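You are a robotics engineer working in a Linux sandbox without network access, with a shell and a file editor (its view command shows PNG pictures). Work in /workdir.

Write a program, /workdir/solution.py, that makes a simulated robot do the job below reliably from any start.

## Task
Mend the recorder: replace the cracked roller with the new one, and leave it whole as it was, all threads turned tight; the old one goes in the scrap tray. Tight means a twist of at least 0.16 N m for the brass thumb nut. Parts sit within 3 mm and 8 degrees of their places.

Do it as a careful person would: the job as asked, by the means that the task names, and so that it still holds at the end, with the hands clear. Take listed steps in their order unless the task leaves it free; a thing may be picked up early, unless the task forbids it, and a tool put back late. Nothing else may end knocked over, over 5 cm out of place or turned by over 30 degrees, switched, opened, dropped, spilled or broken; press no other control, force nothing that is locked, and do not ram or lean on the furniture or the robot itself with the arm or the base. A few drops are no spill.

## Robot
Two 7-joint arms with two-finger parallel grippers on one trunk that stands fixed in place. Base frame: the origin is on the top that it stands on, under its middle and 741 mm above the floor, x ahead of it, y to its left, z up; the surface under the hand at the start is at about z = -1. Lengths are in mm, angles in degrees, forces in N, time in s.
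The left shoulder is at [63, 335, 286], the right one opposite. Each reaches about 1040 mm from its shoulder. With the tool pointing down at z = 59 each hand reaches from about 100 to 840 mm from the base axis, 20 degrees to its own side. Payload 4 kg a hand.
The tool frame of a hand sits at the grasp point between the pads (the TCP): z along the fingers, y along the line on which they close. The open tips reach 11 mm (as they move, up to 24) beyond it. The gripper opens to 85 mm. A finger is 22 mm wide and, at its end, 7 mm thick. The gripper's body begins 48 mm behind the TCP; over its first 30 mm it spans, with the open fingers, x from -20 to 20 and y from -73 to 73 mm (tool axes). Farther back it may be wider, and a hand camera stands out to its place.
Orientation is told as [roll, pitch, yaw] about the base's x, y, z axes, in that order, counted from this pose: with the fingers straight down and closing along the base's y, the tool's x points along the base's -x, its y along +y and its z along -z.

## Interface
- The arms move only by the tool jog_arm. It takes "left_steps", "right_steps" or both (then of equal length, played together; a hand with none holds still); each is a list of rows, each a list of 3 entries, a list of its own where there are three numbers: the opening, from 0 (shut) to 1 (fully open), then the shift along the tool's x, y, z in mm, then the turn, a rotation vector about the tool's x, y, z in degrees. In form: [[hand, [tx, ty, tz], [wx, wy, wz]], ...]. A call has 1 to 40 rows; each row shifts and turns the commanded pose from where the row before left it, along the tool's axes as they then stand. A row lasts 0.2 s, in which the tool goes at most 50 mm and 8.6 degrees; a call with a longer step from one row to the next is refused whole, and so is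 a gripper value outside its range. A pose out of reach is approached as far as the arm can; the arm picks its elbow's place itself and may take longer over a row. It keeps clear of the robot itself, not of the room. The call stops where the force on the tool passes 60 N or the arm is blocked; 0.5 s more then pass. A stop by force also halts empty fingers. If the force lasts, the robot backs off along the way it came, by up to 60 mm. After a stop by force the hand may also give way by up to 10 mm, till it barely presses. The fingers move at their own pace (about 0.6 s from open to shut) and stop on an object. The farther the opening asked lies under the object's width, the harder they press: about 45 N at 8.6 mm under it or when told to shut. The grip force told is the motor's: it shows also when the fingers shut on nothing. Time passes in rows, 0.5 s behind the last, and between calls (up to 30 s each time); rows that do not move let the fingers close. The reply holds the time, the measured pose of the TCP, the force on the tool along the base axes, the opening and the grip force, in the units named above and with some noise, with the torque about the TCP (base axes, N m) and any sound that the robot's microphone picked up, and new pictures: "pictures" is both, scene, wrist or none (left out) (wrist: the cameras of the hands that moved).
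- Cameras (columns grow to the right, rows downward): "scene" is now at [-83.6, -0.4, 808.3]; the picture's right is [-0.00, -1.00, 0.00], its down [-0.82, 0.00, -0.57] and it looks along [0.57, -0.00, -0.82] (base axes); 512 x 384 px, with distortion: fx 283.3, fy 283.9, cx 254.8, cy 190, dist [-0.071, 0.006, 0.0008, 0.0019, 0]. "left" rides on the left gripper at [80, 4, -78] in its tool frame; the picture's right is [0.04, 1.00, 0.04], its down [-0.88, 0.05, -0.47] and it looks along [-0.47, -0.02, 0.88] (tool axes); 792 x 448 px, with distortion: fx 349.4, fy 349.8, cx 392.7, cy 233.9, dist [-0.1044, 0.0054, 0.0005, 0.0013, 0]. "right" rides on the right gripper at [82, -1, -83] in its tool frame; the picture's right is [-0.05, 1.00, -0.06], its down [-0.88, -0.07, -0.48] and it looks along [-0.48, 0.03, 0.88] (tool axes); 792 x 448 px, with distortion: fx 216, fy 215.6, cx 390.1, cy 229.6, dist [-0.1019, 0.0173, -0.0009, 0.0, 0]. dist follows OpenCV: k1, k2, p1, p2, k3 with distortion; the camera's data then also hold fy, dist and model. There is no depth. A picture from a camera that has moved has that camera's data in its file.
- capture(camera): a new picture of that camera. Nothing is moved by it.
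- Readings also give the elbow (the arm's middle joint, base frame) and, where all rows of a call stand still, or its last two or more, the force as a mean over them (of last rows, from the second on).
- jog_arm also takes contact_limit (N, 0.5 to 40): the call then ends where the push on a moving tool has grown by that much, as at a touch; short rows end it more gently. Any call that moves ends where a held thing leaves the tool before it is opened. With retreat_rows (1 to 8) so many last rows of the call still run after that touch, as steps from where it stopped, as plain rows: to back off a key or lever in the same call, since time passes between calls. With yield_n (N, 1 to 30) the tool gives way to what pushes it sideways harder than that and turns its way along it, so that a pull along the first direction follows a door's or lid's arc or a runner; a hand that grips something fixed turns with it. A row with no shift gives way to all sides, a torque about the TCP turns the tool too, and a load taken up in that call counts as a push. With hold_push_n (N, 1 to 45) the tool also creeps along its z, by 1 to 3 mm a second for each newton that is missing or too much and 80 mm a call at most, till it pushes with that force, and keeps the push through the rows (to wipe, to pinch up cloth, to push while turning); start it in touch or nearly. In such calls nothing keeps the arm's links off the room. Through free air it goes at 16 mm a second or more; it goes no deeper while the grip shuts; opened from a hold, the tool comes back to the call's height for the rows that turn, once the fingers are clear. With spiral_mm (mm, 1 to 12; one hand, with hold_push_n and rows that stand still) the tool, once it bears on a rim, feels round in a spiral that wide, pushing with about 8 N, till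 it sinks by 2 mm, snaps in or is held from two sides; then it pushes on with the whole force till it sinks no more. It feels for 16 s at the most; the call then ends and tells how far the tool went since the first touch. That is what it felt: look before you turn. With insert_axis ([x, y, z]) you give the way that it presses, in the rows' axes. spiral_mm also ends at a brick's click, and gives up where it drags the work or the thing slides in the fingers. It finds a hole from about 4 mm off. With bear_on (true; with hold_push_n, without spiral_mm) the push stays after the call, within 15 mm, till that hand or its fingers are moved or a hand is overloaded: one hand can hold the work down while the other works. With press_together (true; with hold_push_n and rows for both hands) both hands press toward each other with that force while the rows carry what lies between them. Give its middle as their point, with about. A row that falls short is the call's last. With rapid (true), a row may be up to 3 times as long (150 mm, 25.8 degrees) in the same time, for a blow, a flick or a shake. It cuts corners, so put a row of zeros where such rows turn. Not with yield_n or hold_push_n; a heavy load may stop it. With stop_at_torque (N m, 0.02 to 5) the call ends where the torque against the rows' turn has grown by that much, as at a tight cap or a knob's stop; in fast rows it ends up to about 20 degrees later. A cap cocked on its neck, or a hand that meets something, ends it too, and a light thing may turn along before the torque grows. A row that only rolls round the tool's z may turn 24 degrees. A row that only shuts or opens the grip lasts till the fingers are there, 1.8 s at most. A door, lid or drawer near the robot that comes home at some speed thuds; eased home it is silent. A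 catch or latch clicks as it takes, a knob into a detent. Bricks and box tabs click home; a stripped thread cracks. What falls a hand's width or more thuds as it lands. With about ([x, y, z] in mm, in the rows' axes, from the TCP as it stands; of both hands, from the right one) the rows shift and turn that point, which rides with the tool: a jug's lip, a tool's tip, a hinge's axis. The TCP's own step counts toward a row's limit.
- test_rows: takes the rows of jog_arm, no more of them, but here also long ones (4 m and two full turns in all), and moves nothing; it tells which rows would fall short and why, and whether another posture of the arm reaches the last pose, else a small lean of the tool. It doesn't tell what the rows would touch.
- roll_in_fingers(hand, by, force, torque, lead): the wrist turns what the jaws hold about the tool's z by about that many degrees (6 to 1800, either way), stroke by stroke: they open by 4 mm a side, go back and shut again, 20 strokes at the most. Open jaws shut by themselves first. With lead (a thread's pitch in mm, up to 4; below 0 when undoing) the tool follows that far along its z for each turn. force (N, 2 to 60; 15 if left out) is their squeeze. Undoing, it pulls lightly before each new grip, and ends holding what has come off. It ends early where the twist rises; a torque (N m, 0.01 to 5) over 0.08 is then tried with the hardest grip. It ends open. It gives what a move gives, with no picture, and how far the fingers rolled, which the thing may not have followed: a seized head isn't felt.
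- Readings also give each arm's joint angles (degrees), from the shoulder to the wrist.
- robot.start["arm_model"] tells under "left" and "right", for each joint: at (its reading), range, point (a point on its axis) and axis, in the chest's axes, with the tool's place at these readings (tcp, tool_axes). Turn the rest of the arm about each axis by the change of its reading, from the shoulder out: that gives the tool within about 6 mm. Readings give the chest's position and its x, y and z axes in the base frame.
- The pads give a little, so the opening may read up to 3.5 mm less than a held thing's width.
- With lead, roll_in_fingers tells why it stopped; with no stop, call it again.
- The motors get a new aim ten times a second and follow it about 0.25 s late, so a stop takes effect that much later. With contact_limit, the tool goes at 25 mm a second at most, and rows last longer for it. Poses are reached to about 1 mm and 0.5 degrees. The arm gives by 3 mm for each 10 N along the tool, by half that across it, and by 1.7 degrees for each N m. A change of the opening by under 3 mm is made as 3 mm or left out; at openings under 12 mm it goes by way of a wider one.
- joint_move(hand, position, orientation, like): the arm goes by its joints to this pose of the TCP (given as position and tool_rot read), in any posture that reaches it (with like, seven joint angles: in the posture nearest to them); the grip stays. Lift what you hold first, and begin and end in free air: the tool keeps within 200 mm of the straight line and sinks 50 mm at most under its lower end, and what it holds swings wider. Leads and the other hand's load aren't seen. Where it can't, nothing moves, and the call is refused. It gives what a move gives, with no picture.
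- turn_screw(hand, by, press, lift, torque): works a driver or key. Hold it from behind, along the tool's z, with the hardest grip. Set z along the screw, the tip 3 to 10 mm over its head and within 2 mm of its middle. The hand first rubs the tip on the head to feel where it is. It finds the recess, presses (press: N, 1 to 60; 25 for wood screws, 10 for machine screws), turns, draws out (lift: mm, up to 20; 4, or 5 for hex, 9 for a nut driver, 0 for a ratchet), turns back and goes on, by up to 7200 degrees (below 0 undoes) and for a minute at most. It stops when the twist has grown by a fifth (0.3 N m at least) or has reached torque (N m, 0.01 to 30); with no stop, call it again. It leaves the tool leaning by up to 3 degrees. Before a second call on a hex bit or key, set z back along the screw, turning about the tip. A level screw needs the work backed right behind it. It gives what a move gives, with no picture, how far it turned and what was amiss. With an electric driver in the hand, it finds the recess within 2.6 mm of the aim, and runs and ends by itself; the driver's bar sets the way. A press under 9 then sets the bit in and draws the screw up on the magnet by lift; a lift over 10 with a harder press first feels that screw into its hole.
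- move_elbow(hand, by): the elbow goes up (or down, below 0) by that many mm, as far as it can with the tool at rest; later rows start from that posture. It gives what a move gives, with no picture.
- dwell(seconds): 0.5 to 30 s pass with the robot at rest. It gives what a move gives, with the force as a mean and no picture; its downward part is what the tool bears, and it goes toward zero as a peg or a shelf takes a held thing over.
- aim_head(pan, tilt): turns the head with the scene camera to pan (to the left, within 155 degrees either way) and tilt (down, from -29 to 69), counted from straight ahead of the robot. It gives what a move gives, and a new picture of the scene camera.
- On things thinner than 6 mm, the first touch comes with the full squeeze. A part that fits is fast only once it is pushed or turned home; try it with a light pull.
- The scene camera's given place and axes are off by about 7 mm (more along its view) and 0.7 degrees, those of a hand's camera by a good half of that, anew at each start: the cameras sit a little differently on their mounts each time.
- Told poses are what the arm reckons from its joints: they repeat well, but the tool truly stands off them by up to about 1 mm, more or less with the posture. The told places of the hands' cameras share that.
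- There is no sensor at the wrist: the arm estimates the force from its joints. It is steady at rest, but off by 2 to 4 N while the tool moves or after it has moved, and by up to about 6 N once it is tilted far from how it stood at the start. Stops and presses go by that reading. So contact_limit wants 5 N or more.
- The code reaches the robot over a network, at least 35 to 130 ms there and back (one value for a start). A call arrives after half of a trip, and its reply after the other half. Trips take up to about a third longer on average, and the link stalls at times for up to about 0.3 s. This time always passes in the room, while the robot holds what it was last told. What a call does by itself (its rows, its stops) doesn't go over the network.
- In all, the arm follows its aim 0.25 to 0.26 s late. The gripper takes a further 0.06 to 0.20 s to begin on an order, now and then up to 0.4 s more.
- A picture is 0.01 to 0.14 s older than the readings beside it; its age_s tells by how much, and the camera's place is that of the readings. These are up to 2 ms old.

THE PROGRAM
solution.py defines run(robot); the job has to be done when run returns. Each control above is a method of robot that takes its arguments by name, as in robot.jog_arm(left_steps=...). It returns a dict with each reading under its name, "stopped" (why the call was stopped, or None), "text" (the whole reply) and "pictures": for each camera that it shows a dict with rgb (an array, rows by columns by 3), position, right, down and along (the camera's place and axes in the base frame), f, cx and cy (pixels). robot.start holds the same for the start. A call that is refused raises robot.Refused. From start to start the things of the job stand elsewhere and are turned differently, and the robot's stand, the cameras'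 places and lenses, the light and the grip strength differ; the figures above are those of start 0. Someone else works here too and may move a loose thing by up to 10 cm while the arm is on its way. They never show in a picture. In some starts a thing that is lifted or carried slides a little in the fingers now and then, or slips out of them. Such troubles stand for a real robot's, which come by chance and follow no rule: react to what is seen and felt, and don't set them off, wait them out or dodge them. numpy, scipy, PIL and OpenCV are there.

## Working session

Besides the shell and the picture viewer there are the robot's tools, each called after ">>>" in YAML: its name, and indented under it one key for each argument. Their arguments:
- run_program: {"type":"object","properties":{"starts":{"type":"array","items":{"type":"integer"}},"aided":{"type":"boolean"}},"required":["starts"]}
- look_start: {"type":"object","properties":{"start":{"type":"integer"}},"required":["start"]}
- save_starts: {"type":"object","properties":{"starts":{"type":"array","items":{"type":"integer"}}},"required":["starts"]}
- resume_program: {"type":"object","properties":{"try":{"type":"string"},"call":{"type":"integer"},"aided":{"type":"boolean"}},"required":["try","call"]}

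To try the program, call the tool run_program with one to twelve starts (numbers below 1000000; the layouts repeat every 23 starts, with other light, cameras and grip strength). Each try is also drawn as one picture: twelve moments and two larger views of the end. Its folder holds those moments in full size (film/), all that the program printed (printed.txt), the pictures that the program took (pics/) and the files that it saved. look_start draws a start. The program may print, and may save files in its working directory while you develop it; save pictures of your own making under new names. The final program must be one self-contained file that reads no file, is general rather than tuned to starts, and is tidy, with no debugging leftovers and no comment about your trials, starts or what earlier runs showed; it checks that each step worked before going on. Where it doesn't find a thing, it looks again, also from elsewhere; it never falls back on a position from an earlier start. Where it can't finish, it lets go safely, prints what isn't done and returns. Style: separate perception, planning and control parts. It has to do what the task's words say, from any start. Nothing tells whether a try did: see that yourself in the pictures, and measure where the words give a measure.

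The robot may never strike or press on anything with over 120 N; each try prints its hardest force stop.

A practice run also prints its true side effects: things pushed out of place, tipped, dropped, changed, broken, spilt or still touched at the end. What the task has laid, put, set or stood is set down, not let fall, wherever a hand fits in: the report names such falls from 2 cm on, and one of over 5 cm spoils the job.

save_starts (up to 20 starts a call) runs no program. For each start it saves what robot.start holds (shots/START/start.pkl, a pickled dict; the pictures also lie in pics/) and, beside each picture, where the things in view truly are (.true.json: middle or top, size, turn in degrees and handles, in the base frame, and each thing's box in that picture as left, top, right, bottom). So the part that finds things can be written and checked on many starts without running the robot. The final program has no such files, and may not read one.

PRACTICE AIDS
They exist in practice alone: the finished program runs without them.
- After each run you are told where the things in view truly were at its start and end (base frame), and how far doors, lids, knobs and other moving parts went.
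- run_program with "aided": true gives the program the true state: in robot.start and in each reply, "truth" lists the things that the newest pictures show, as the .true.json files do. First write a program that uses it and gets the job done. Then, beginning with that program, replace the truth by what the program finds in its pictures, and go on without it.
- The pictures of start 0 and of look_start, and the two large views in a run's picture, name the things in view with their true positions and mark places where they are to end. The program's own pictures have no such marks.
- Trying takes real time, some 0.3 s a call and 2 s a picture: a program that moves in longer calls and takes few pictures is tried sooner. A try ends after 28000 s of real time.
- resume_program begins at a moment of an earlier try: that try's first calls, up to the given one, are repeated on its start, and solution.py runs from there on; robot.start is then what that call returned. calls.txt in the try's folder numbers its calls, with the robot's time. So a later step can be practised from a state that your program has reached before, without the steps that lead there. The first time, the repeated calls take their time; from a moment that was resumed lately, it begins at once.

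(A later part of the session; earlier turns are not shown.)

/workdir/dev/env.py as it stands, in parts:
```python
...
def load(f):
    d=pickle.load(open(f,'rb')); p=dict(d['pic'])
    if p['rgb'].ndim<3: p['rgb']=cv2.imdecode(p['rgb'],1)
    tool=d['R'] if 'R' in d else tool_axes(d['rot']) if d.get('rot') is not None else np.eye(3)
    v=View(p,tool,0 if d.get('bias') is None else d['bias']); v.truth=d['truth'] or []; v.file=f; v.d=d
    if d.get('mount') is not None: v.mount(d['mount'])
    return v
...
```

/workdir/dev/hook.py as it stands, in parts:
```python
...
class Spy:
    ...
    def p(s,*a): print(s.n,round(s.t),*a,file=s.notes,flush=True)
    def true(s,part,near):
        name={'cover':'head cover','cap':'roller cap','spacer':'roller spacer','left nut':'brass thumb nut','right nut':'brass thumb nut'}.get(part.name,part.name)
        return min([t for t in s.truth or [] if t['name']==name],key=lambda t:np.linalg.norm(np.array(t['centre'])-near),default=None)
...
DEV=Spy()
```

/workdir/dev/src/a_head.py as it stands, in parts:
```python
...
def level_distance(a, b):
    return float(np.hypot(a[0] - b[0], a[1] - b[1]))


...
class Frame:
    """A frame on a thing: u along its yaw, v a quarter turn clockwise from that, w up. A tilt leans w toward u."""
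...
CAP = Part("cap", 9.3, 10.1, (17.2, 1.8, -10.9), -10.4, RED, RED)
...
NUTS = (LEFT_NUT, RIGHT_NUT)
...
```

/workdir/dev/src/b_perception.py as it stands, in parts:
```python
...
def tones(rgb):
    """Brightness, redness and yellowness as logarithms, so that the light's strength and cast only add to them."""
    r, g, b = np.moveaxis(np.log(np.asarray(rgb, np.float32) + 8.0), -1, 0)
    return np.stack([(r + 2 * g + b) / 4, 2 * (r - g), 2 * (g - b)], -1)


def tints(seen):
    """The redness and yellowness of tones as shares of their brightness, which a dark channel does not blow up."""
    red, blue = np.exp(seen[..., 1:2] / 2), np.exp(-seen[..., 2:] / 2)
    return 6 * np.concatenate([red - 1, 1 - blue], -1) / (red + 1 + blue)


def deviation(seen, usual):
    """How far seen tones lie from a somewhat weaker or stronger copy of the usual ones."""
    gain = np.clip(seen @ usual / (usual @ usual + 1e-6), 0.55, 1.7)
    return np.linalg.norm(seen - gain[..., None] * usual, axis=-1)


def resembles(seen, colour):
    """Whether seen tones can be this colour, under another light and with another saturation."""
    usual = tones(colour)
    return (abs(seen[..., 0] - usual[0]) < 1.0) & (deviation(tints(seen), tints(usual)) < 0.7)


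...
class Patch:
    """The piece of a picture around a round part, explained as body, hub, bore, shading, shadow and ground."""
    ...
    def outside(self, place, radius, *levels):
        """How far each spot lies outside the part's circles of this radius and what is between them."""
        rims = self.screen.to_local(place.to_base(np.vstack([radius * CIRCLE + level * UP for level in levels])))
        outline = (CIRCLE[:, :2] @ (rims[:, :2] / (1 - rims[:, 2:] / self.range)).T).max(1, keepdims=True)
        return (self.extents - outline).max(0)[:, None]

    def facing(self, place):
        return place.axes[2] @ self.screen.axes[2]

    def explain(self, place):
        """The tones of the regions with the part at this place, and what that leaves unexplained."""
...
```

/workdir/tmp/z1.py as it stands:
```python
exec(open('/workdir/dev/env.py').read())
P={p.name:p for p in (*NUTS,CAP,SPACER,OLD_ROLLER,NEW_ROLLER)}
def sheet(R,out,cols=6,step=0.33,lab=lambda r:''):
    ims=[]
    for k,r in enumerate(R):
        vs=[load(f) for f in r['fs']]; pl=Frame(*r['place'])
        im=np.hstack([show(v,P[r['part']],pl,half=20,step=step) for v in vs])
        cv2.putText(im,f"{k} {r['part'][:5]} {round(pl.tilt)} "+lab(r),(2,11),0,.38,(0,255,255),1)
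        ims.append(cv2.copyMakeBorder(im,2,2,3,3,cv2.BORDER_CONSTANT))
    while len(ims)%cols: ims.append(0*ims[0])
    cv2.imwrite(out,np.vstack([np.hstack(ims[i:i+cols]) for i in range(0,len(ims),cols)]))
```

View /workdir/tmp/m.png

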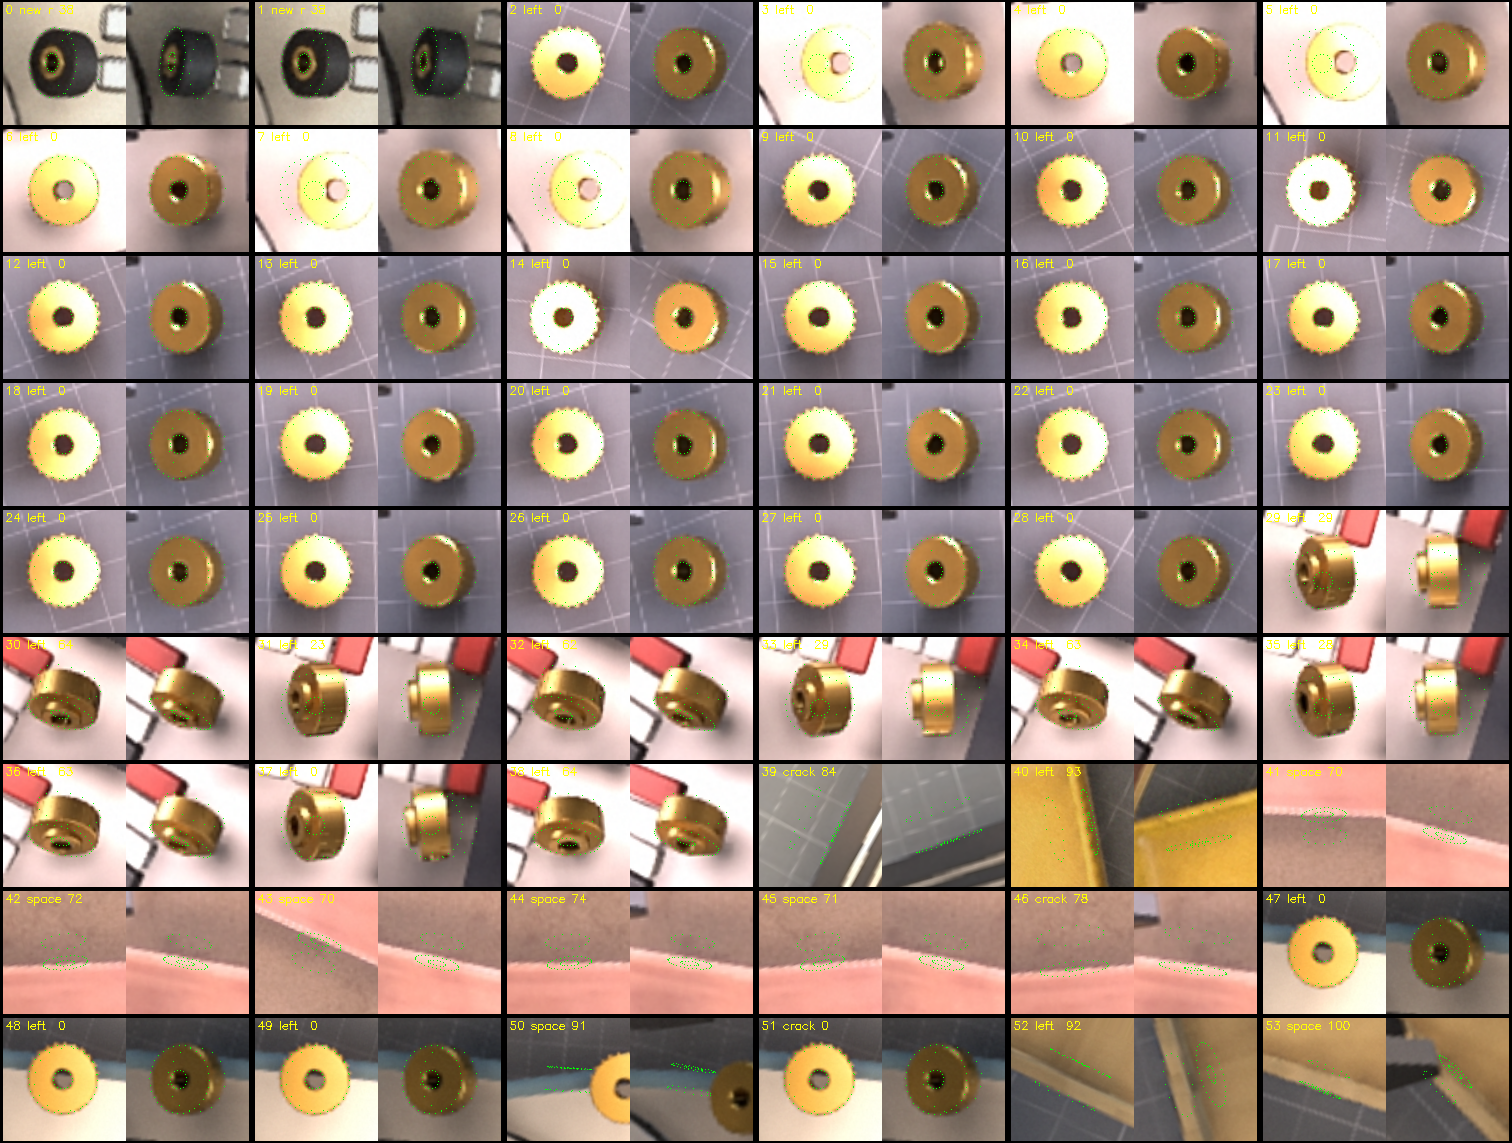

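```bash
cd /workdir && grep -h "nut" runs/038_start*/drops.txt | cut -c1-150 | head -40; grep -n -i "collar\|upside\|flip" -r dev/src_v1 dev/src dev/*.py | head
```

```text
 219 left nut t0/0 @ [107 -19 -33] 0 d 39 t0/0 t0/0 t0/0 HELD [-0.4  0.  -0.8] 0 
 311 right nut t0/0 @ [ 200  -57 -103] 0 d 93 t0/0 t0/0 t0/0 HELD [-0.  -0.3 -0.5] 0 
 1583 left nut t0/0 @ [130 -28 -33] 0 d 31 t86/0 t0/0 t0/0 HELD [-0.4 -0.2 -0.6] 0 
 1677 right nut t0/0 @ [  1 -16 -33] 0 d 39 t0/0 t0/0 t0/0 HELD [ 0.4  0.2 -0.4] 0 
 212 left nut t0/0 t0/0 t0/0 @ [ 198  -55 -104] 0 d 53 t0/0 t0/0 HELD [ 0.2 -0.   0.5] 0 
 301 right nut t0/0 @ [-38  -3  10] 90 d 49 t84/90 t85/90 t0/0 HELD [ 0.3 -0.4  0.3] 0 SB395: not where it should be SB401: not where it should be SB4
 1770 left nut t0/0 @ [104 -19 -34] 0 d 23 t0/0 t0/0 HELD [-0.   0.5  1.4] 0 
 1831 right nut SB1845: it is not where it was t0/0 t0/0 t0/0 @ [ 200  -54 -104] 0 d 74 t0/180 t0/180 t0/180 HELD [ 0.4 -0.5  0.6] 180 
 223 left nut t0/0 @ [111 -22 -32] 0 d 43 t0/0 t0/0 t0/0 HELD [-0.9  0.  -1.2] 0 
 300 right nut t0/0 @ [ 195  -99 -102] 0 d 31 t0/0 t0/0 HELD [-0.8 -0.6 -0.8] 0 
 1549 left nut t0/0 @ [ 94 -15 -32] 0 d 27 t0/0 t0/0 t0/0 SB1625: did not get hold of it t0/0 t0/0 SB1654: did not get hold of it t0/0 t0/0 SB1681: di
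 1795 right nut t0/0 @ [ 16 -51 -32] 180 d 30 t0/0 t0/0 SB1867: did not get hold of it t0/0 t0/0 SB1893: did not get hold of it t0/0 t0/0 SB1922: did 
 215 left nut t0/0 @ [102 -20 -34] 0 d 26 t0/0 t0/0 t0/0 HELD [0.1 1.7 0.8] 0 
 301 right nut t0/0 @ [ 169  -94 -104] 0 d 33 t0/0 t0/0 HELD [-0.4 -1.   1. ] 0 
 267 left nut t0/0 @ [131 -11 -32] 180 d 67 t0/180 t0/180 t0/180 HELD [-0.1  0.  -0.7] 180 
 344 right nut t0/0 @ [ 94 -56 -20] 0 d 40 t0/180 t0/180 HELD [-0.   0.  -0.5] 180 
 1641 left nut SB1656: it is not where it was t0/0 t0/0 t0/0 t0/0 t0/0 HELD [ 0.3 -0.6 -0.8] 0 
 1773 right nut t0/180 @ [ 63 -45 -20] 180 d 35 t0/180 SB1861: it is not where it was LOST 1910 ut is nowhere to be seen 
 237 left nut t0/0 @ [ 172  -35 -104] 0 d 26 t0/0 t0/0 HELD [-1.   0.5 -0.6] 0 
 298 right nut t0/0 @ [ 24 -41 -33] 0 d 15 t0/0 t0/0 SB346: ngers cannot get at it t0/0 t0/0 SB382: ngers cannot get at it t0/0 t0/0 SB403: ngers cann
 1481 left nut t0/0 @ [136 -33 -33] 0 d 34 t0/0 t0/0 t0/0 HELD [-0.3  0.2 -0.5] 0 
 221 left nut t0/0 @ [109 -22 -33] 0 d 28 t0/0 t0/0 t0/0 HELD [ 0.2  0.2 -0.4] 0 
 307 right nut t0/0 @ [ 174  -52 -104] 0 d 38 t0/0 t0/0 HELD [-0.1  0.3 -0.5] 0 
 244 left nut t0/0 @ [ 89 -30 -28] 140 d 25 t0/140 t0/140 SB290: ngers cannot get at it t0/140 t55/140 SB311: ngers cannot get at it t0/140 t53/140 SB
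 417 right nut t0/0 @ [ 89 -30 -28] 140 d 28 t0/0 t0/0 t0/0 HELD [-0.4 -0.5  0.3] 0 
 1775 right nut t0/0 @ [-43  33 -33] 0 d 65 t0/0 t0/0 t0/0 HELD [0.2 0.3 0.1] 0 
```

```bash
cd /workdir && cat > tmp/z2.py <<'E'
exec(open('/workdir/tmp/z1.py').read())
from functools import lru_cache
ld=lru_cache(8)(load)
def feats(self,place):
    (body,hub,bore,*ground),rest=self.explain(place)
    front=np.copysign(self.part.height/2,self.facing(place))
    m=self.outside(place,self.part.radius,front,-0.8*front)
    d=0.6+self.blur
    bands=[self.sectors*np.exp(-((m-s*d)/(0.6*d))**2)+1e-9 for s in (-1,1)]
    i,o=[b.T@self.tones/b.sum(0)[:,None] for b in bands]
    e=np.linalg.norm(i-o,axis=1)
    return dict(body=body,hub=hub,bore=bore,ground=np.array(ground),mis=rest@rest,edge=e,inner=i,outer=o,facing=self.facing(place),whole=self.whole,blur=self.blur,
        rms=np.sqrt(rest@rest*((self.tones-self.tones.mean(0))**2).sum(1).mean()))
if __name__=='__main__':
  for t in sys.argv[1:]:
    R=pickle.load(open(f'tmp/feat_{t}.pkl','rb'))
    for r in R:
        pl=Frame(*r['place']); vs=[ld(f) for f in r['fs']]
        r['g']=[feats(Patch(v,P[r['part']],pl),pl) for v in vs]
        DEV.truth=vs[1].truth+vs[0].truth; tr=DEV.true(P[r['part']],pl.origin)
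        r['err']=np.linalg.norm(tr['centre']-pl.origin) if tr else 999; r['ttilt']=tr and tr['tilt']
        near=min(DEV.truth,key=lambda x:np.linalg.norm(x['centre']-pl.origin),default=None)
        r['near']=near['name'] if near and np.linalg.norm(near['centre']-pl.origin)<12 else ''
        r['seat']=min(level_distance(r['local'],p.seat) for p in (*NUTS,CAP))<6
    pickle.dump(R,open(f'tmp/g_{t}.pkl','wb'))
E
time python tmp/z2.py a b; cat tmp/y3c.log
```

```text
801Traceback (most recent call last):
  File "/workdir/tmp/z2.py", line 22, in <module>
    near=min(DEV.truth,key=lambda x:np.linalg.norm(x['centre']-pl.origin),default=None)
  File "/workdir/tmp/z2.py", line 22, in <lambda>
    near=min(DEV.truth,key=lambda x:np.linalg.norm(x['centre']-pl.origin),default=None)
                                                   ~^^^^^^^^^^
KeyError: 'centre'

real	0m1.242s
user	0m0.721s
sys	0m0.061s
```

```bash
cd /workdir && sed -i "s/near=min(DEV.truth,/near=min([x for x in DEV.truth if 'centre' in x],/" tmp/z2.py && time python tmp/z2.py a b; cat > tmp/z3.py <<'E'
exec(open('/workdir/tmp/z1.py').read())
from collections import Counter
R=sum([pickle.load(open(f,'rb')) for f in sorted(glob.glob('tmp/g_*.pkl'))],[])
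R=[r for r in R if r['poss'] and not r['seat']]
for r in R: r['ok']=r['err']<9; r.setdefault('kind','search')
E
python - <<'E'
exec(open('/workdir/tmp/z3.py').read())
for kind in ('search','close'):
  for p in P:
    for ok in (True,False):
        S=[r for r in R if r['part']==p and r['ok']==ok and r['kind']==kind]
        if S: 
            q=np.array([[np.percentile(g['edge'],20) for g in r['g']] for r in S]); m=np.array([[g['mis'] for g in r['g']] for r in S])
            print(kind,p[:5],ok,len(S),'edge min',np.percentile(q.min(1),[0,5,50,95,100]),'max',np.percentile(q.max(1),[0,5,50,95,100]),'mis min',np.percentile(m.min(1),[0,5,50,95,100]),'max',np.percentile(m.max(1),[0,5,50,95,100]))
E
```

```text
search left  True 92 edge min [0.03 0.37 0.94 1.44 1.49] max [0.04 0.64 1.16 1.51 1.53] mis min [0.03 0.04 0.08 0.17 0.32] max [0.05 0.06 0.13 0.25 0.38]
search left  False 147 edge min [0.01 0.02 0.06 0.51 1.13] max [0.01 0.02 0.09 0.9  1.67] mis min [0.02 0.03 0.08 0.28 0.47] max [0.03 0.04 0.13 0.39 0.5 ]
search cap True 37 edge min [0.71 0.78 1.03 1.46 1.46] max [1.   1.01 1.15 1.71 1.71] mis min [0.01 0.01 0.02 0.04 0.05] max [0.01 0.01 0.03 0.06 0.07]
search cap False 76 edge min [0.   0.01 0.05 1.05 1.21] max [0.01 0.01 0.1  1.31 1.45] mis min [0.02 0.03 0.09 0.2  0.33] max [0.04 0.05 0.12 0.29 0.51]
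search space True 16 edge min [0.22 0.36 0.49 0.74 0.8 ] max [0.28 0.45 0.71 0.79 0.83] mis min [0.03 0.03 0.04 0.12 0.12] max [0.04 0.04 0.05 0.18 0.18]
search space False 150 edge min [0.01 0.02 0.09 0.46 0.72] max [0.02 0.03 0.15 0.59 0.9 ] mis min [0.01 0.03 0.08 0.24 0.37] max [0.02 0.04 0.11 0.3  0.42]
search crack True 33 edge min [0.06 0.22 0.53 0.82 0.96] max [0.33 0.41 0.61 0.98 1.04] mis min [0.02 0.04 0.07 0.11 0.12] max [0.03 0.05 0.1  0.3  0.47]
search crack False 137 edge min [0.01 0.02 0.06 0.71 1.07] max [0.01 0.04 0.11 0.93 1.36] mis min [0.02 0.04 0.12 0.29 0.46] max [0.02 0.07 0.17 0.44 0.6 ]
search new r True 68 edge min [0.25 0.28 0.43 0.91 1.07] max [0.29 0.29 0.51 1.   1.11] mis min [0.06 0.07 0.09 0.15 0.17] max [0.07 0.08 0.12 0.17 0.19]
search new r False 142 edge min [0.01 0.02 0.07 0.5  0.83] max [0.01 0.04 0.14 0.87 1.98] mis min [0.02 0.04 0.12 0.28 0.39] max [0.04 0.08 0.16 0.42 0.6 ]
close left  True 86 edge min [0.14 0.4  0.97 1.24 1.4 ] max [0.61 0.72 1.08 1.44 1.68] mis min [0.05 0.05 0.1  0.25 0.31] max [0.07 0.1  0.17 0.38 0.4 ]
close left  False 52 edge min [0.01 0.01 0.02 0.05 0.09] max [0.01 0.01 0.04 0.65 0.68] mis min [0.04 0.05 0.11 0.25 0.81] max [0.05 0.06 0.14 0.4  0.82]
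close cap True 28 edge min [1.16 1.21 1.39 1.48 1.55] max [1.44 1.45 1.57 1.77 1.81] mis min [0.02 0.02 0.03 0.04 0.04] max [0.02 0.03 0.04 0.05 0.06]
close space True 12 edge min [0.16 0.17 0.34 0.5  0.53] max [0.44 0.47 0.82 0.91 0.92] mis min [0.03 0.03 0.04 0.07 0.07] max [0.05 0.05 0.06 0.13 0.15]
close space False 176 edge min [0.01 0.01 0.07 0.17 0.32] max [0.01 0.03 0.1  0.24 0.37] mis min [0.02 0.03 0.26 0.45 0.51] max [0.04 0.06 0.3  0.49 0.54]
close crack True 1 edge min [0.54 0.54 0.54 0.54 0.54] max [0.58 0.58 0.58 0.58 0.58] mis min [0.07 0.07 0.07 0.07 0.07] max [0.07 0.07 0.07 0.07 0.07]
close crack False 135 edge min [0.01 0.01 0.02 0.13 0.91] max [0.01 0.02 0.04 0.17 1.  ] mis min [0.03 0.05 0.14 0.68 0.85] max [0.04 0.06 0.21 0.72 0.86]
close new r True 37 edge min [0.24 0.24 0.38 0.51 0.59] max [0.29 0.35 0.56 0.82 1.09] mis min [0.07 0.08 0.1  0.14 0.15] max [0.1  0.1  0.14 0.21 0.21]
close new r False 135 edge min [0.01 0.01 0.02 0.13 0.91] max [0.01 0.02 0.04 0.17 1.  ] mis min [0.03 0.05 0.14 0.68 0.85] max [0.04 0.06 0.21 0.72 0.86]
real	0m31.961s
user	0m18.507s
sys	0m0.480s
```

```bash
cd /workdir && cat >> tmp/z3.py <<'E'
def col(part,g): return g['body'][0]-tones(part.colour)[0], deviation(tints(g['body']),tints(tones(part.colour)))
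def line(r):
    part=P[r['part']]; usual=tones(part.hub_colour)-tones(part.colour)
    return f"{r['kind'][0]} {r['part'][:5]} {r['near'][:10]:10s} "+' | '.join(' '.join(f'{x:5.2f}' for x in (np.percentile(g['edge'],20),g['mis'],*col(part,g),(g['hub']-g['body'])[0],deviation(g['hub']-g['body'],usual),(g['bore']-g['hub'])[0],g['facing'])) for g in r['g'])
E
python - <<'E'
exec(open('/workdir/tmp/z3.py').read())
def rule(r):
    part=P[r['part']]; G=r['g']; e=[np.percentile(g['edge'],20) for g in G]
    return all(g['whole'] for g in G) and min(e)>.12 and max(e)>.22 and any(resembles(g['body'],part.colour) and g['mis']<.3 for g in G)
S=[r for r in R if rule(r) and not r['ok']]; print(len(S),Counter((r['part'][:5],r['near']) for r in S))
S=sorted(S,key=lambda r:r['part'])[::2][:54]
sheet(S,'tmp/m.png')
E
```

```text
123 Counter({('space', ''): 26, ('cap', ''): 17, ('left ', ''): 16, ('crack', ''): 14, ('space', 'red patch plug'): 9, ('crack', 'brass thumb nut'): 6, ('new r', ''): 5, ('left ', 'cracked roller'): 4, ('left ', 'new roller'): 4, ('cap', 'red patch plug'): 3, ('new r', 'red patch plug'): 3, ('space', 'scrap tray'): 3, ('space', 'orange patch plug'): 2, ('crack', 'red patch plug'): 2, ('crack', 'new roller'): 2, ('left ', 'brass thumb nut'): 2, ('crack', 'cracked roller'): 1, ('new r', 'orange patch plug'): 1, ('space', 'new roller'): 1, ('new r', 'scrap tray'): 1, ('left ', 'scrap tray'): 1})
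```

View /workdir/tmp/m.png

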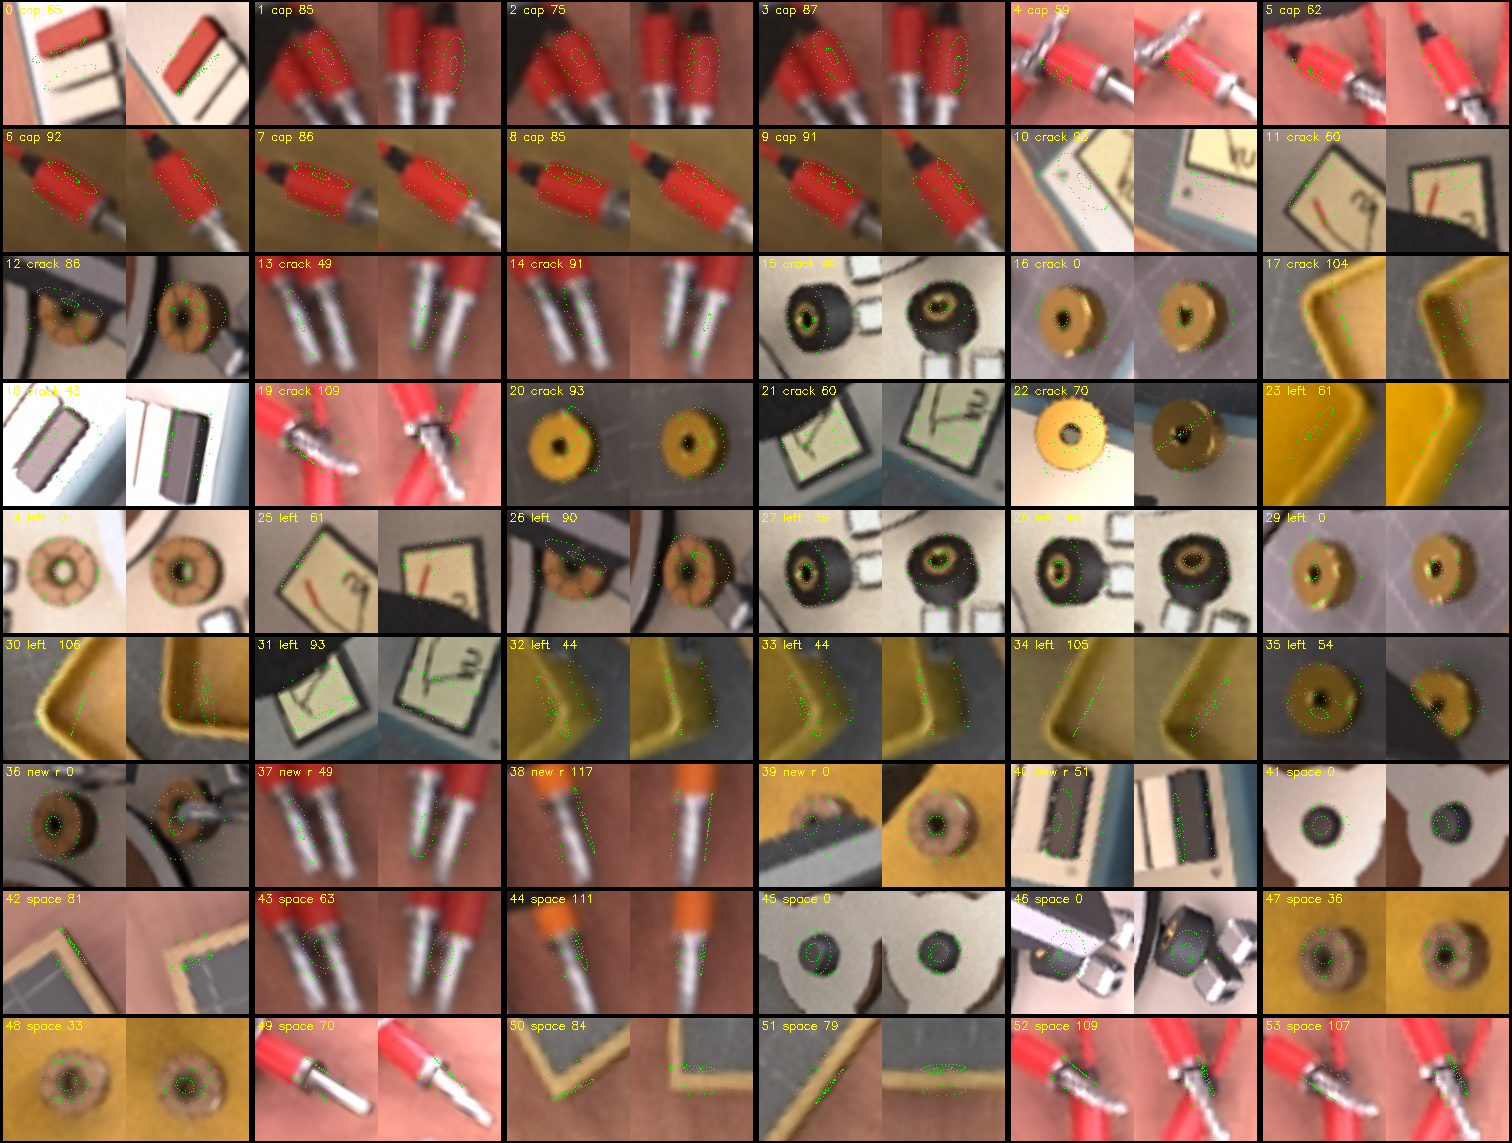

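```bash
cd /workdir && for i in $(seq 56); do [ -f tmp/feat_c.pkl ] && break; sleep 10; done; cat tmp/y3c.log
```

```text
801
1685
```

```bash
cd /workdir && python tmp/z2.py c; cat >> tmp/z3.py <<'E'
def outlined(g): return g['whole'] and np.percentile(g['edge'],20)>.1
def shows(part,g):
    usual=tones(part.hub_colour)-tones(part.colour); hb=g['hub']-g['body']; fac=abs(g['facing'])
    hub=hb[0]>0.6*usual[0]-.4 and deviation(hb,usual)<.9+np.linalg.norm(usual)
    return resembles(g['body'],part.colour) and g['mis']<.3 and np.percentile(g['edge'],20)>.2 and (hub or fac<.3)
def face(part,g): return abs(g['facing'])>.4 and (g['mis']<.08 if part is CAP else (g['bore']-g['hub'])[0]<-.25)
def rule(r,sure):
    part=P[r['part']]; G=r['g']
    return all(map(outlined,G)) and any(shows(part,g) and (face(part,g) or not sure and abs(g['facing'])<.6) for g in G)
E
python - <<'E'
exec(open('/workdir/tmp/z3.py').read())
for kind in ('search','close'):
  for ok in (True,False):
    print(kind,ok,[(p[:5],len(S),sum(rule(r,0) for r in S),sum(rule(r,1) for r in S)) for p in P if (S:=[r for r in R if r['part']==p and r['ok']==ok and r['kind']==kind])])
S=[r for r in R if r['ok'] and not rule(r,r['kind']=='close')]; print(len(S))
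seen=set(); T=[]
for r in S:
    k=(r['fs'][0][:20],r['part'],r['kind'],tuple((r['local']/8).round()))
    if k not in seen: seen.add(k); T.append(r)
for i,r in enumerate(T): print(i,line(r),r['ttilt'])
sheet(T,'tmp/m.png',lab=lambda r:str(r['ttilt'])+r['kind'][0])
E
```

```text
search True [('left ', 391, 336, 327), ('cap', 154, 144, 120), ('space', 148, 109, 109), ('crack', 144, 133, 133), ('new r', 125, 122, 122)]
search False [('left ', 159, 25, 6), ('cap', 86, 26, 4), ('space', 154, 34, 4), ('crack', 143, 21, 7), ('new r', 143, 8, 0)]
close True [('left ', 312, 292, 291), ('cap', 142, 142, 123), ('space', 105, 80, 80), ('crack', 117, 117, 117), ('new r', 123, 122, 121)]
close False [('left ', 70, 0, 0), ('space', 244, 9, 0), ('crack', 198, 2, 1), ('new r', 202, 0, 0)]
185
0 s left  brass thum  0.04  0.35 -0.78  0.19  0.02  2.21  0.57  0.80 |  0.03  0.32 -0.64  0.26 -0.21  2.19  0.65  0.81 0
1 s crack cracked ro  0.06  0.16 -0.41  0.25  0.19  0.87 -0.63  0.83 |  0.61  0.11 -0.10  0.16  0.15  0.51 -1.83  0.87 0
2 s crack cracked ro  0.07  0.14 -0.43  0.18 -0.08  0.45 -0.45  0.83 |  0.59  0.12 -0.11  0.18  0.19  0.58 -1.83  0.87 0
3 s crack cracked ro  0.39  0.06  0.42  0.04 -0.41  0.31 -0.20  0.99 |  0.49  0.07  0.40  0.05 -0.51  0.43 -0.13  0.99 0
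4 s left  brass thum  0.45  0.17  1.01  0.80  0.18  0.30 -1.41  0.99 |  0.40  0.17  1.01  0.84  0.13  0.21 -1.10  0.99 0
5 s left  brass thum  0.43  0.14  1.02  0.87  0.13  0.21 -1.07  1.00 |  0.34  0.23  1.03  0.76  0.21  0.50 -1.59  0.95 0
6 s left  brass thum  0.13  0.25  0.25  0.41 -0.08  1.20 -0.20  0.91 |  0.47  0.25  0.13  0.17 -0.47  1.06  0.13  0.96 123
7 c left  brass thum  0.61  0.26  0.15  0.17 -0.14  0.55 -0.20  0.88 |  0.14  0.32  0.54  0.39 -0.17  1.13 -0.04  0.77 123
8 s left  brass thum  0.00  0.60  1.01  0.91  0.02  0.03 -0.26  0.99 |  0.20  0.42  0.98  0.56  0.07  0.21 -0.93  0.94 0
9 s cap roller cap  1.57  0.05  1.03  0.03 -0.08  0.30  0.17  0.28 |  1.34  0.05  1.67  0.01  0.18  0.74  0.03  0.17 88
10 s new r new roller  0.93  0.12 -1.07  0.12  0.18  0.48  0.09 -0.28 |  0.93  0.08  1.04  0.20 -0.58  1.16  0.33 -0.00 90
11 s space roller spa  0.06  0.08  0.38  0.07 -0.05  0.05 -0.80  0.99 |  0.01  0.06  0.22  0.05  0.20  0.23 -1.26  0.95 0
12 s left  brass thum  0.02  0.07  0.51  0.96  0.18  0.20  0.17  0.80 |  1.07  0.09  0.57  0.25  0.21  0.26 -1.41  0.88 0
13 s crack cracked ro  0.00  0.06  0.95  0.63  0.01  0.33 -0.01  0.80 |  0.12  0.15  0.41  0.18 -0.31  0.43 -0.83  0.64 180
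14 s left  brass thum  0.02  0.09 -0.25  0.80 -0.02  0.04  0.02  0.82 |  1.06  0.09  0.60  0.24  0.23  0.30 -1.71  0.88 0
15 s left  brass thum  0.88  0.13  0.58  0.08  0.15  0.20 -1.71  0.93 |  0.04  0.32  0.92  0.85 -0.01  0.02 -0.21  1.00 0
16 s cap roller cap  1.63  0.05  1.03  0.02  0.02  0.74  0.27  0.25 |  1.42  0.06  1.25  0.01  0.08  0.44  0.46  0.15 88
17 s left  brass thum  0.84  0.39  1.43  0.11  0.03  0.80  0.96 -0.10 |  1.08  0.30  0.70  0.11  0.19  0.62 -0.50  0.28 90
18 s cap roller cap  0.02  0.04 -0.28  1.40  0.20  0.22 -0.19  0.81 |  1.43  0.01  0.34  0.23 -0.03  0.30 -0.00  0.89 0
19 s left  brass thum  0.67  0.15  1.01  0.61  0.22  0.56 -1.65  0.98 |  0.76  0.12  1.02  0.49  0.19  0.68 -1.78  0.95 0
20 s left  brass thum  0.66  0.10  1.04  0.85  0.20  0.36 -1.40  1.00 |  0.71  0.13  1.05  0.72  0.16  0.55 -1.51  0.97 0
21 s new r new roller  0.04  0.14  0.62  0.15  0.51  0.19 -0.99  0.84 |  0.46  0.10  0.17  0.13  1.53  0.69 -1.65  0.94 0
22 s space roller spa  0.07  0.04  0.34  0.03 -0.09  0.13 -0.72  0.93 |  0.06  0.03  0.32  0.01 -0.05  0.08 -0.23  0.99 0
23 s left  brass thum  0.70  0.12  1.02  0.69  0.14  0.34 -1.34  1.00 |  0.71  0.10  1.06  0.78  0.13  0.38 -1.40  0.98 0
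24 s cap roller cap  0.07  0.06 -0.52  1.38 -0.17  0.21  0.08  0.84 |  1.41  0.02  0.23  0.21  0.01  0.39 -0.01  0.92 0
25 s cap roller cap  0.08  0.05 -0.49  1.37 -0.17  0.18  0.02  0.82 |  1.42  0.01  0.30  0.22 -0.12  0.35  0.07  0.89 0
26 s left  brass thum  0.08  0.41  1.00  0.83  0.01  0.07 -0.39  1.00 |  0.14  0.25  0.99  0.67  0.13  0.27 -1.17  0.96 0
27 s crack cracked ro  0.09  0.23 -0.86  0.09 -0.22  0.22  0.12  0.88 |  0.66  0.05 -0.07  0.13 -0.17  0.06 -1.18  0.94 0
28 s left  brass thum  0.06  0.37  0.89  0.80 -0.04  0.08 -0.29  1.00 |  0.98  0.21  0.69  0.14  0.00  0.11 -1.09  0.95 180
29 s crack cracked ro  0.08  0.33 -0.28  0.16 -0.05  0.72 -0.28  0.84 |  0.57  0.08  0.02  0.12 -0.02  0.15 -0.94  0.93 0
30 s space roller spa  0.04  0.09  0.15  0.08  0.01  0.08 -0.26  0.81 |  0.07  0.20  0.53  0.10 -0.15  0.17 -0.55  0.64 0
31 s space roller spa  0.10  0.20  0.20  0.12 -0.01  0.12 -0.52  0.97 |  0.10  0.12  0.23  0.09  0.01  0.09 -0.50  0.98 0
32 s space roller spa  0.09  0.24  0.33  0.03 -0.07  0.16 -0.47  0.97 |  0.11  0.13  0.25  0.08 -0.02  0.10 -0.49  0.98 0
33 s left  brass thum  0.02  0.07 -0.31  0.74  0.20  0.21  0.17  0.80 |  1.06  0.11  0.10  0.24  0.43  0.51 -2.09  0.89 0
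34 s cap roller cap  0.06  0.08  0.87  1.22 -0.05  0.07 -0.01 -0.73 |  1.58  0.04  0.14  0.08  0.36  0.38 -0.05 -0.57 0
35 s left  brass thum  0.00  0.51  0.98  1.03 -0.01  0.03 -0.25  0.99 |  0.30  0.26  0.97  0.79  0.11  0.26 -1.80  0.93 0
36 s left  brass thum  0.50  0.13  1.01  0.97  0.10  0.12 -1.18  1.00 |  0.56  0.20  0.94  0.74  0.24  0.37 -1.88  0.95 180
37 s left  brass thum  0.06  0.39  0.98  0.89  0.06  0.15 -1.04  0.97 |  0.99  0.10  0.59  0.10  0.27  0.29 -2.65  0.82 0
38 s space roller spa  0.01  0.03 -1.10  0.33  0.17  0.18 -0.15  0.86 |  0.59  0.04  0.23  0.28  0.12  0.14 -1.08  0.92 0
39 s left  brass thum  0.01  0.13  0.99  0.96  0.09  0.17 -1.42  0.97 |  0.97  0.12  0.73  0.14  0.29  0.31 -2.39  0.83 0
40 s left  brass thum  0.04  0.49  0.96  0.88  0.03  0.06 -0.73  0.98 |  0.99  0.14  0.62  0.11  0.12  0.13 -1.92  0.85 0
41 s left  brass thum  0.07  0.34  0.97  0.74  0.04  0.06 -1.07  0.98 |  0.97  0.14  0.61  0.10  0.21  0.22 -2.02  0.86 0
42 s space roller spa  0.09  0.16 -0.21  0.27 -0.03  0.10 -0.81  0.89 |  0.72  0.05  0.30  0.29  0.05  0.09 -1.32  0.94 0
43 s left  brass thum  0.00  0.32  0.97  1.06 -0.00  0.05 -0.34  1.00 |  0.73  0.17  0.82  0.37  0.16  0.25 -2.22  0.89 0
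44 s left  brass thum  0.48  0.12  1.02  0.93  0.09  0.13 -1.16  1.00 |  0.53  0.19  0.98  0.74  0.22  0.37 -1.80  0.95 180
45 s cap roller cap  0.84  0.06  1.00  0.49  0.08  0.38 -0.06  0.98 |  0.70  0.07  1.03  0.60  0.08  0.43 -0.06  0.97 0
46 s left  brass thum  0.01  0.44  0.96  0.78 -0.00  0.04 -0.71  0.99 |  0.84  0.16  0.73  0.16  0.11  0.13 -1.82  0.90 0
47 s cap roller cap  0.19  0.09  0.63  1.73 -0.04  1.88 -0.08  0.78 |  0.32  0.26  0.13  0.83  0.12  0.68 -0.02  0.91 88
48 s left  brass thum  0.01  0.23  0.97  1.07 -0.00  0.04 -0.45  1.00 |  0.81  0.15  0.77  0.32  0.20  0.30 -2.33  0.89 0
49 s left  brass thum  0.00  0.46  0.99  0.99 -0.01  0.06 -0.33  1.00 |  0.78  0.17  0.85  0.33  0.17  0.27 -2.21  0.88 0
50 s new r new roller  0.23  0.10  0.27  0.08  1.51  0.82 -1.47  0.99 |  0.07  0.21  0.95  0.12  0.63  0.47 -0.88  0.97 0
51 s left  brass thum  0.53  0.13  1.01  0.93  0.11  0.19 -1.30  0.99 |  0.58  0.11  1.02  0.95  0.13  0.16 -1.37  0.99 0
52 s left  brass thum  0.66  0.12  0.98  0.71  0.23  0.26 -1.81  0.97 |  0.53  0.12  0.99  1.00  0.17  0.23 -1.51  0.99 180
53 s left  brass thum  0.00  0.61  0.99  0.99  0.03  0.03 -0.29  0.99 |  0.13  0.42  0.93  0.72  0.07  0.13 -1.03  0.93 180
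54 s left  brass thum  1.10  0.18 -1.06  0.07  0.09  0.31 -0.33  0.29 |  0.16  0.23 -0.59  0.09 -0.02  2.28 -0.01  0.35 0
55 s crack cracked ro  0.14  0.16 -0.49  0.71  0.42  0.91 -0.03  0.63 |  0.03  0.07 -0.09  0.76  0.68  1.37 -0.27  0.39 0
56 s left  brass thum  0.80  0.14  1.01  0.39  0.39  1.29 -2.20  0.97 |  0.78  0.16  1.06  0.45  0.27  1.22 -2.05  1.00 0
57 s left  brass thum  0.06  0.23  0.98  0.64  0.24  0.53 -1.50  0.98 |  0.79  0.18  0.77  0.36  0.12  0.18 -1.08  0.98 0
58 s left  brass thum  0.08  0.21  0.98  0.62  0.24  0.48 -1.55  0.98 |  0.70  0.20  0.83  0.41  0.11  0.18 -0.91  0.98 0
59 s space roller spa  0.03  0.23  0.27  0.10  0.02  0.11 -0.73  0.97 |  0.07  0.37  0.09  0.03  0.14  0.16 -0.39  0.99 0
60 s left  brass thum  0.92  0.11  0.99  0.45  0.26  1.26 -2.14  0.99 |  1.06  0.11  0.90  0.40  0.44  1.25 -2.66  0.98 0
61 s left  brass thum  0.08  0.23  0.66  0.39  0.00  1.16 -0.16  0.51 |  1.19  0.19  0.05  0.21  0.03  0.41 -0.07  0.60 0
62 s space roller spa  0.02  0.25  0.30  0.09 -0.08  0.11 -0.22  0.99 |  0.10  0.22  0.17  0.05  0.18  0.24 -0.69  0.96 0
63 s cap roller cap  0.94  0.09  0.61  0.50  0.32  0.33 -0.17  0.99 |  1.12  0.10  0.58  0.38  0.28  0.31 -0.17  0.96 0
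64 s left  brass thum  1.27  0.10  0.72  0.19  0.54  1.22 -2.79  0.92 |  0.86  0.13  0.99  0.44  0.26  1.17 -2.13  0.99 0
65 s space roller spa  0.06  0.33  0.26  0.09  0.29  0.32 -1.07  0.94 |  0.13  0.15 -0.27  0.05  1.25  1.25 -2.30  0.85 0
66 s space roller spa  0.15  0.12  0.05  0.16  0.50  0.55 -1.81  0.83 |  0.07  0.19  0.25  0.14 -0.01  0.17 -0.69  0.95 0
67 s space roller spa  0.05  0.25  0.09  0.08  0.18  0.19 -0.69  0.97 |  0.17  0.15 -0.31  0.04  1.58  1.58 -2.81  0.84 0
68 s left  brass thum  0.02  0.38  1.01  0.71  0.09  0.30 -0.83  0.98 |  1.36  0.10  0.45  0.19  0.47  0.65 -2.26  0.87 0
69 s left  brass thum  1.19  0.06  0.56  0.21  0.41  1.24 -2.18  0.89 |  1.07  0.07  0.82  0.36  0.32  1.13 -2.26  0.97 0
70 s space roller spa  0.04  0.24  0.24  0.10  0.10  0.16 -0.62  0.97 |  0.08  0.22 -0.21  0.09  0.89  0.89 -1.62  0.91 0
71 s left  brass thum  0.05  0.08  1.01  0.71  0.17  0.39 -1.71  0.99 |  0.68  0.10  0.92  0.37  0.31  0.60 -1.98  0.94 0
72 s space roller spa  0.16  0.16  0.33  0.08  0.26  0.26 -1.50  0.90 |  0.19  0.18 -0.24  0.16  1.93  1.95 -3.40  0.74 0
73 s left  brass thum  1.02  0.09  0.91  0.42  0.32  1.18 -2.27  0.99 |  1.03  0.10  0.90  0.43  0.45  1.24 -2.50  0.96 0
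74 s left  brass thum  0.92  0.17 -0.22  0.01  0.10  0.51  0.01  0.88 |  1.42  0.11 -0.19  0.03  0.13  0.44 -0.02  0.99 140
75 s left  brass thum  1.12  0.15 -0.26  0.01 -0.03  0.52  0.12  0.94 |  1.38  0.10 -0.11  0.00  0.14  0.45  0.11  1.00 141
76 s space roller spa  0.07  0.13 -0.57  0.00  0.17  0.19  0.29  0.90 |  0.11  0.22 -0.31  0.00 -0.25  0.29  0.30  0.70 90
77 s space roller spa  0.05  0.18 -0.05  0.02  0.24  0.26  0.07  0.82 |  0.01  0.23  0.03  0.04  0.01  0.09  0.20  0.93 90
78 s crack cracked ro  0.59  0.07  0.12  0.13  0.04  0.27 -1.35  0.90 |  0.06  0.16  0.12  0.58 -0.10  0.22  0.51  0.81 180
79 s space roller spa  0.05  0.18 -0.17  0.01  0.19  0.19  0.19  0.98 |  0.02  0.25 -0.00  0.03  0.15  0.15  0.10  0.98 90
80 s crack cracked ro  0.54  0.14  0.04  0.13  0.18  0.44 -1.51  0.90 |  0.03  0.15  0.21  0.58 -0.11  0.23  0.52  0.81 180
81 s space roller spa  0.10  0.07  0.13  0.01  0.16  0.19  0.04  0.61 |  0.02  0.06  0.14  0.04  0.00  0.11  0.06  0.84 90
82 s space roller spa  0.20  0.12 -0.18  0.04 -0.49  0.50  0.18 -0.58 |  0.20  0.14  0.15  0.05 -0.60  0.61  0.57 -0.31 90
83 s space roller spa  0.09  0.29 -0.15  0.02 -0.08  0.12  0.58  0.53 |  0.02  0.17  0.19  0.04  0.07  0.18  0.01  0.56 90
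84 s space roller spa  0.23  0.14 -0.22  0.04 -0.43  0.44  0.15 -0.59 |  0.08  0.18  0.56  0.03  0.09  0.10  0.08 -0.32 90
85 s cap roller cap  0.02  0.11 -0.58  1.13 -0.01  0.02  0.05  0.86 |  1.50  0.01  0.21  0.02 -0.06  0.36  0.02  0.92 0
86 s left  brass thum  1.13  0.14 -0.31  0.00  0.24  0.53 -0.16  0.99 |  1.28  0.12 -0.27  0.01  0.23  0.50 -0.04  0.98 141
87 s space roller spa  0.07  0.11 -0.21  0.02  0.13  0.14  0.17  0.89 |  0.06  0.10 -0.25  0.00  0.05  0.13  0.16  0.69 90
88 s crack cracked ro  0.51  0.09 -0.01  0.13  0.00  0.32 -1.50  0.97 |  0.03  0.15 -0.85  0.61  0.13  0.34 -0.07  0.98 0
89 c new r new roller  1.03  0.10  0.08  0.08  0.23  0.42  0.80  0.13 |  0.99  0.19 -0.45  0.10  1.13  0.63  0.42  0.48 90
90 c left  brass thum  0.02  0.34  0.80  0.66  0.08  0.87  0.01  0.80 |  0.61  0.21 -0.36  0.19 -0.06  0.12  0.43  0.52 0
91 c left  brass thum  1.13  0.24  2.06  0.09 -0.52  0.69  1.11 -0.00 |  1.24  0.13 -1.45  0.04 -0.04  0.15  1.02 -0.37 90
92 c left  brass thum  0.81  0.11  1.04  0.76  0.07  0.26 -1.62  0.99 |  0.78  0.13  1.01  0.45  0.16  0.60 -1.77  0.94 0
93 c cap roller cap  1.04  0.15 -0.15  0.34 -0.84  2.50  0.09 -0.00 |  1.41  0.08 -0.56  0.24  0.10  0.15 -0.29  0.39 90
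94 c space roller spa  0.07  0.05  0.21  0.01 -0.05  0.06 -0.39  0.99 |  0.32  0.05 -0.09  0.05  0.21  0.22 -1.38  0.87 0
95 c cap roller cap  1.48  0.04  0.20  0.35  0.17  0.35  0.22 -0.13 |  1.46  0.03 -0.08  0.28 -0.04  0.38 -0.10 -0.37 88
96 c cap roller cap  1.77  0.08  0.55  0.22 -0.12  0.71  0.23 -0.07 |  1.78  0.07  0.22  0.19  0.10  0.14 -0.22 -0.11 90
97 c left  brass thum  1.49  0.06  0.19  0.17 -0.02  0.03 -1.60  0.97 |  0.07  0.58 -0.06  0.06 -0.13  0.80 -0.28  0.82 0
98 c space roller spa  0.15  0.18  0.23  0.05 -0.05  0.05 -0.54  0.99 |  0.18  0.11  0.16  0.16 -0.05  0.07 -0.99  0.88 0
99 c space roller spa  0.16  0.13  0.22  0.11 -0.08  0.08 -0.63  0.99 |  0.18  0.11  0.34  0.15 -0.17  0.17 -1.17  0.88 0
100 c space roller spa  0.16  0.18  0.23  0.08 -0.09  0.09 -0.56  0.99 |  0.17  0.16  0.19  0.13 -0.05  0.06 -1.22  0.87 0
101 c cap roller cap  1.41  0.09  0.20  0.34  0.36  0.48  0.51  0.13 |  1.61  0.04 -0.31  0.42 -0.48  0.72  0.21  0.48 88
102 c cap roller cap  1.14  0.10  0.28  0.32  0.21  1.24  1.10  0.02 |  1.56  0.04 -0.28  0.39  0.15  0.63 -0.85  0.40 88
103 c cap roller cap  1.35  0.12  0.34  0.36  0.41  1.33 -0.33  0.10 |  1.52  0.11 -0.28  0.39  0.08  0.41 -0.34  0.26 88
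104 c cap roller cap  1.47  0.12  0.81  0.36 -0.04  0.87 -0.09  0.10 |  1.54  0.12  0.11  0.41  0.05  0.37 -0.51  0.25 88
105 c cap roller cap  1.39  0.11 -0.07  0.37  0.33  1.30  0.09  0.10 |  1.02  0.19 -0.07  0.41 -0.07  0.10  0.04  0.25 88
106 c space roller spa  0.08  0.41  0.21  0.06  0.08  0.10 -0.73  0.97 |  0.12  0.34  0.04  0.05 -0.02  0.02 -0.53  0.89 0
107 c space roller spa  0.11  0.38  0.23  0.06 -0.03  0.05 -0.64  0.97 |  0.15  0.34  0.07  0.07  0.01  0.02 -0.88  0.90 0
108 c left  brass thum  1.69  0.12 -0.41  0.11  0.06  0.23  0.11  1.00 |  1.27  0.14 -0.34  0.11 -0.19  0.55  0.11  0.89 140
109 c left  brass thum  1.61  0.12 -0.27  0.10 -0.06  0.29  0.17  1.00 |  1.17  0.16 -0.39  0.10 -0.28  0.45  0.11  0.89 140
110 c left  brass thum  1.61  0.13 -0.31  0.10 -0.02  0.32  0.13  1.00 |  1.18  0.17 -0.38  0.11 -0.30  0.50  0.15  0.89 140
111 c space roller spa  0.03  0.22 -0.06  0.03  0.11  0.13  0.15  0.90 |  0.05  0.19 -0.54  0.00  0.48  0.49  0.26  1.00 90
112 c space roller spa  0.02  0.16  0.01  0.04  0.10  0.14  0.11  0.86 |  0.06  0.19 -0.51  0.00  0.48  0.49  0.24  0.94 90
113 c space roller spa  0.04  0.10  0.06  0.00  0.10  0.10  0.18  0.80 |  0.22  0.04 -0.39  0.00  0.49  0.49  0.16  0.55 90
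114 c cap roller cap  1.26  0.08  0.19  0.08  0.01  0.95  0.74 -0.05 |  1.27  0.06 -0.10  0.05  0.12  0.82  0.25 -0.11 90
```

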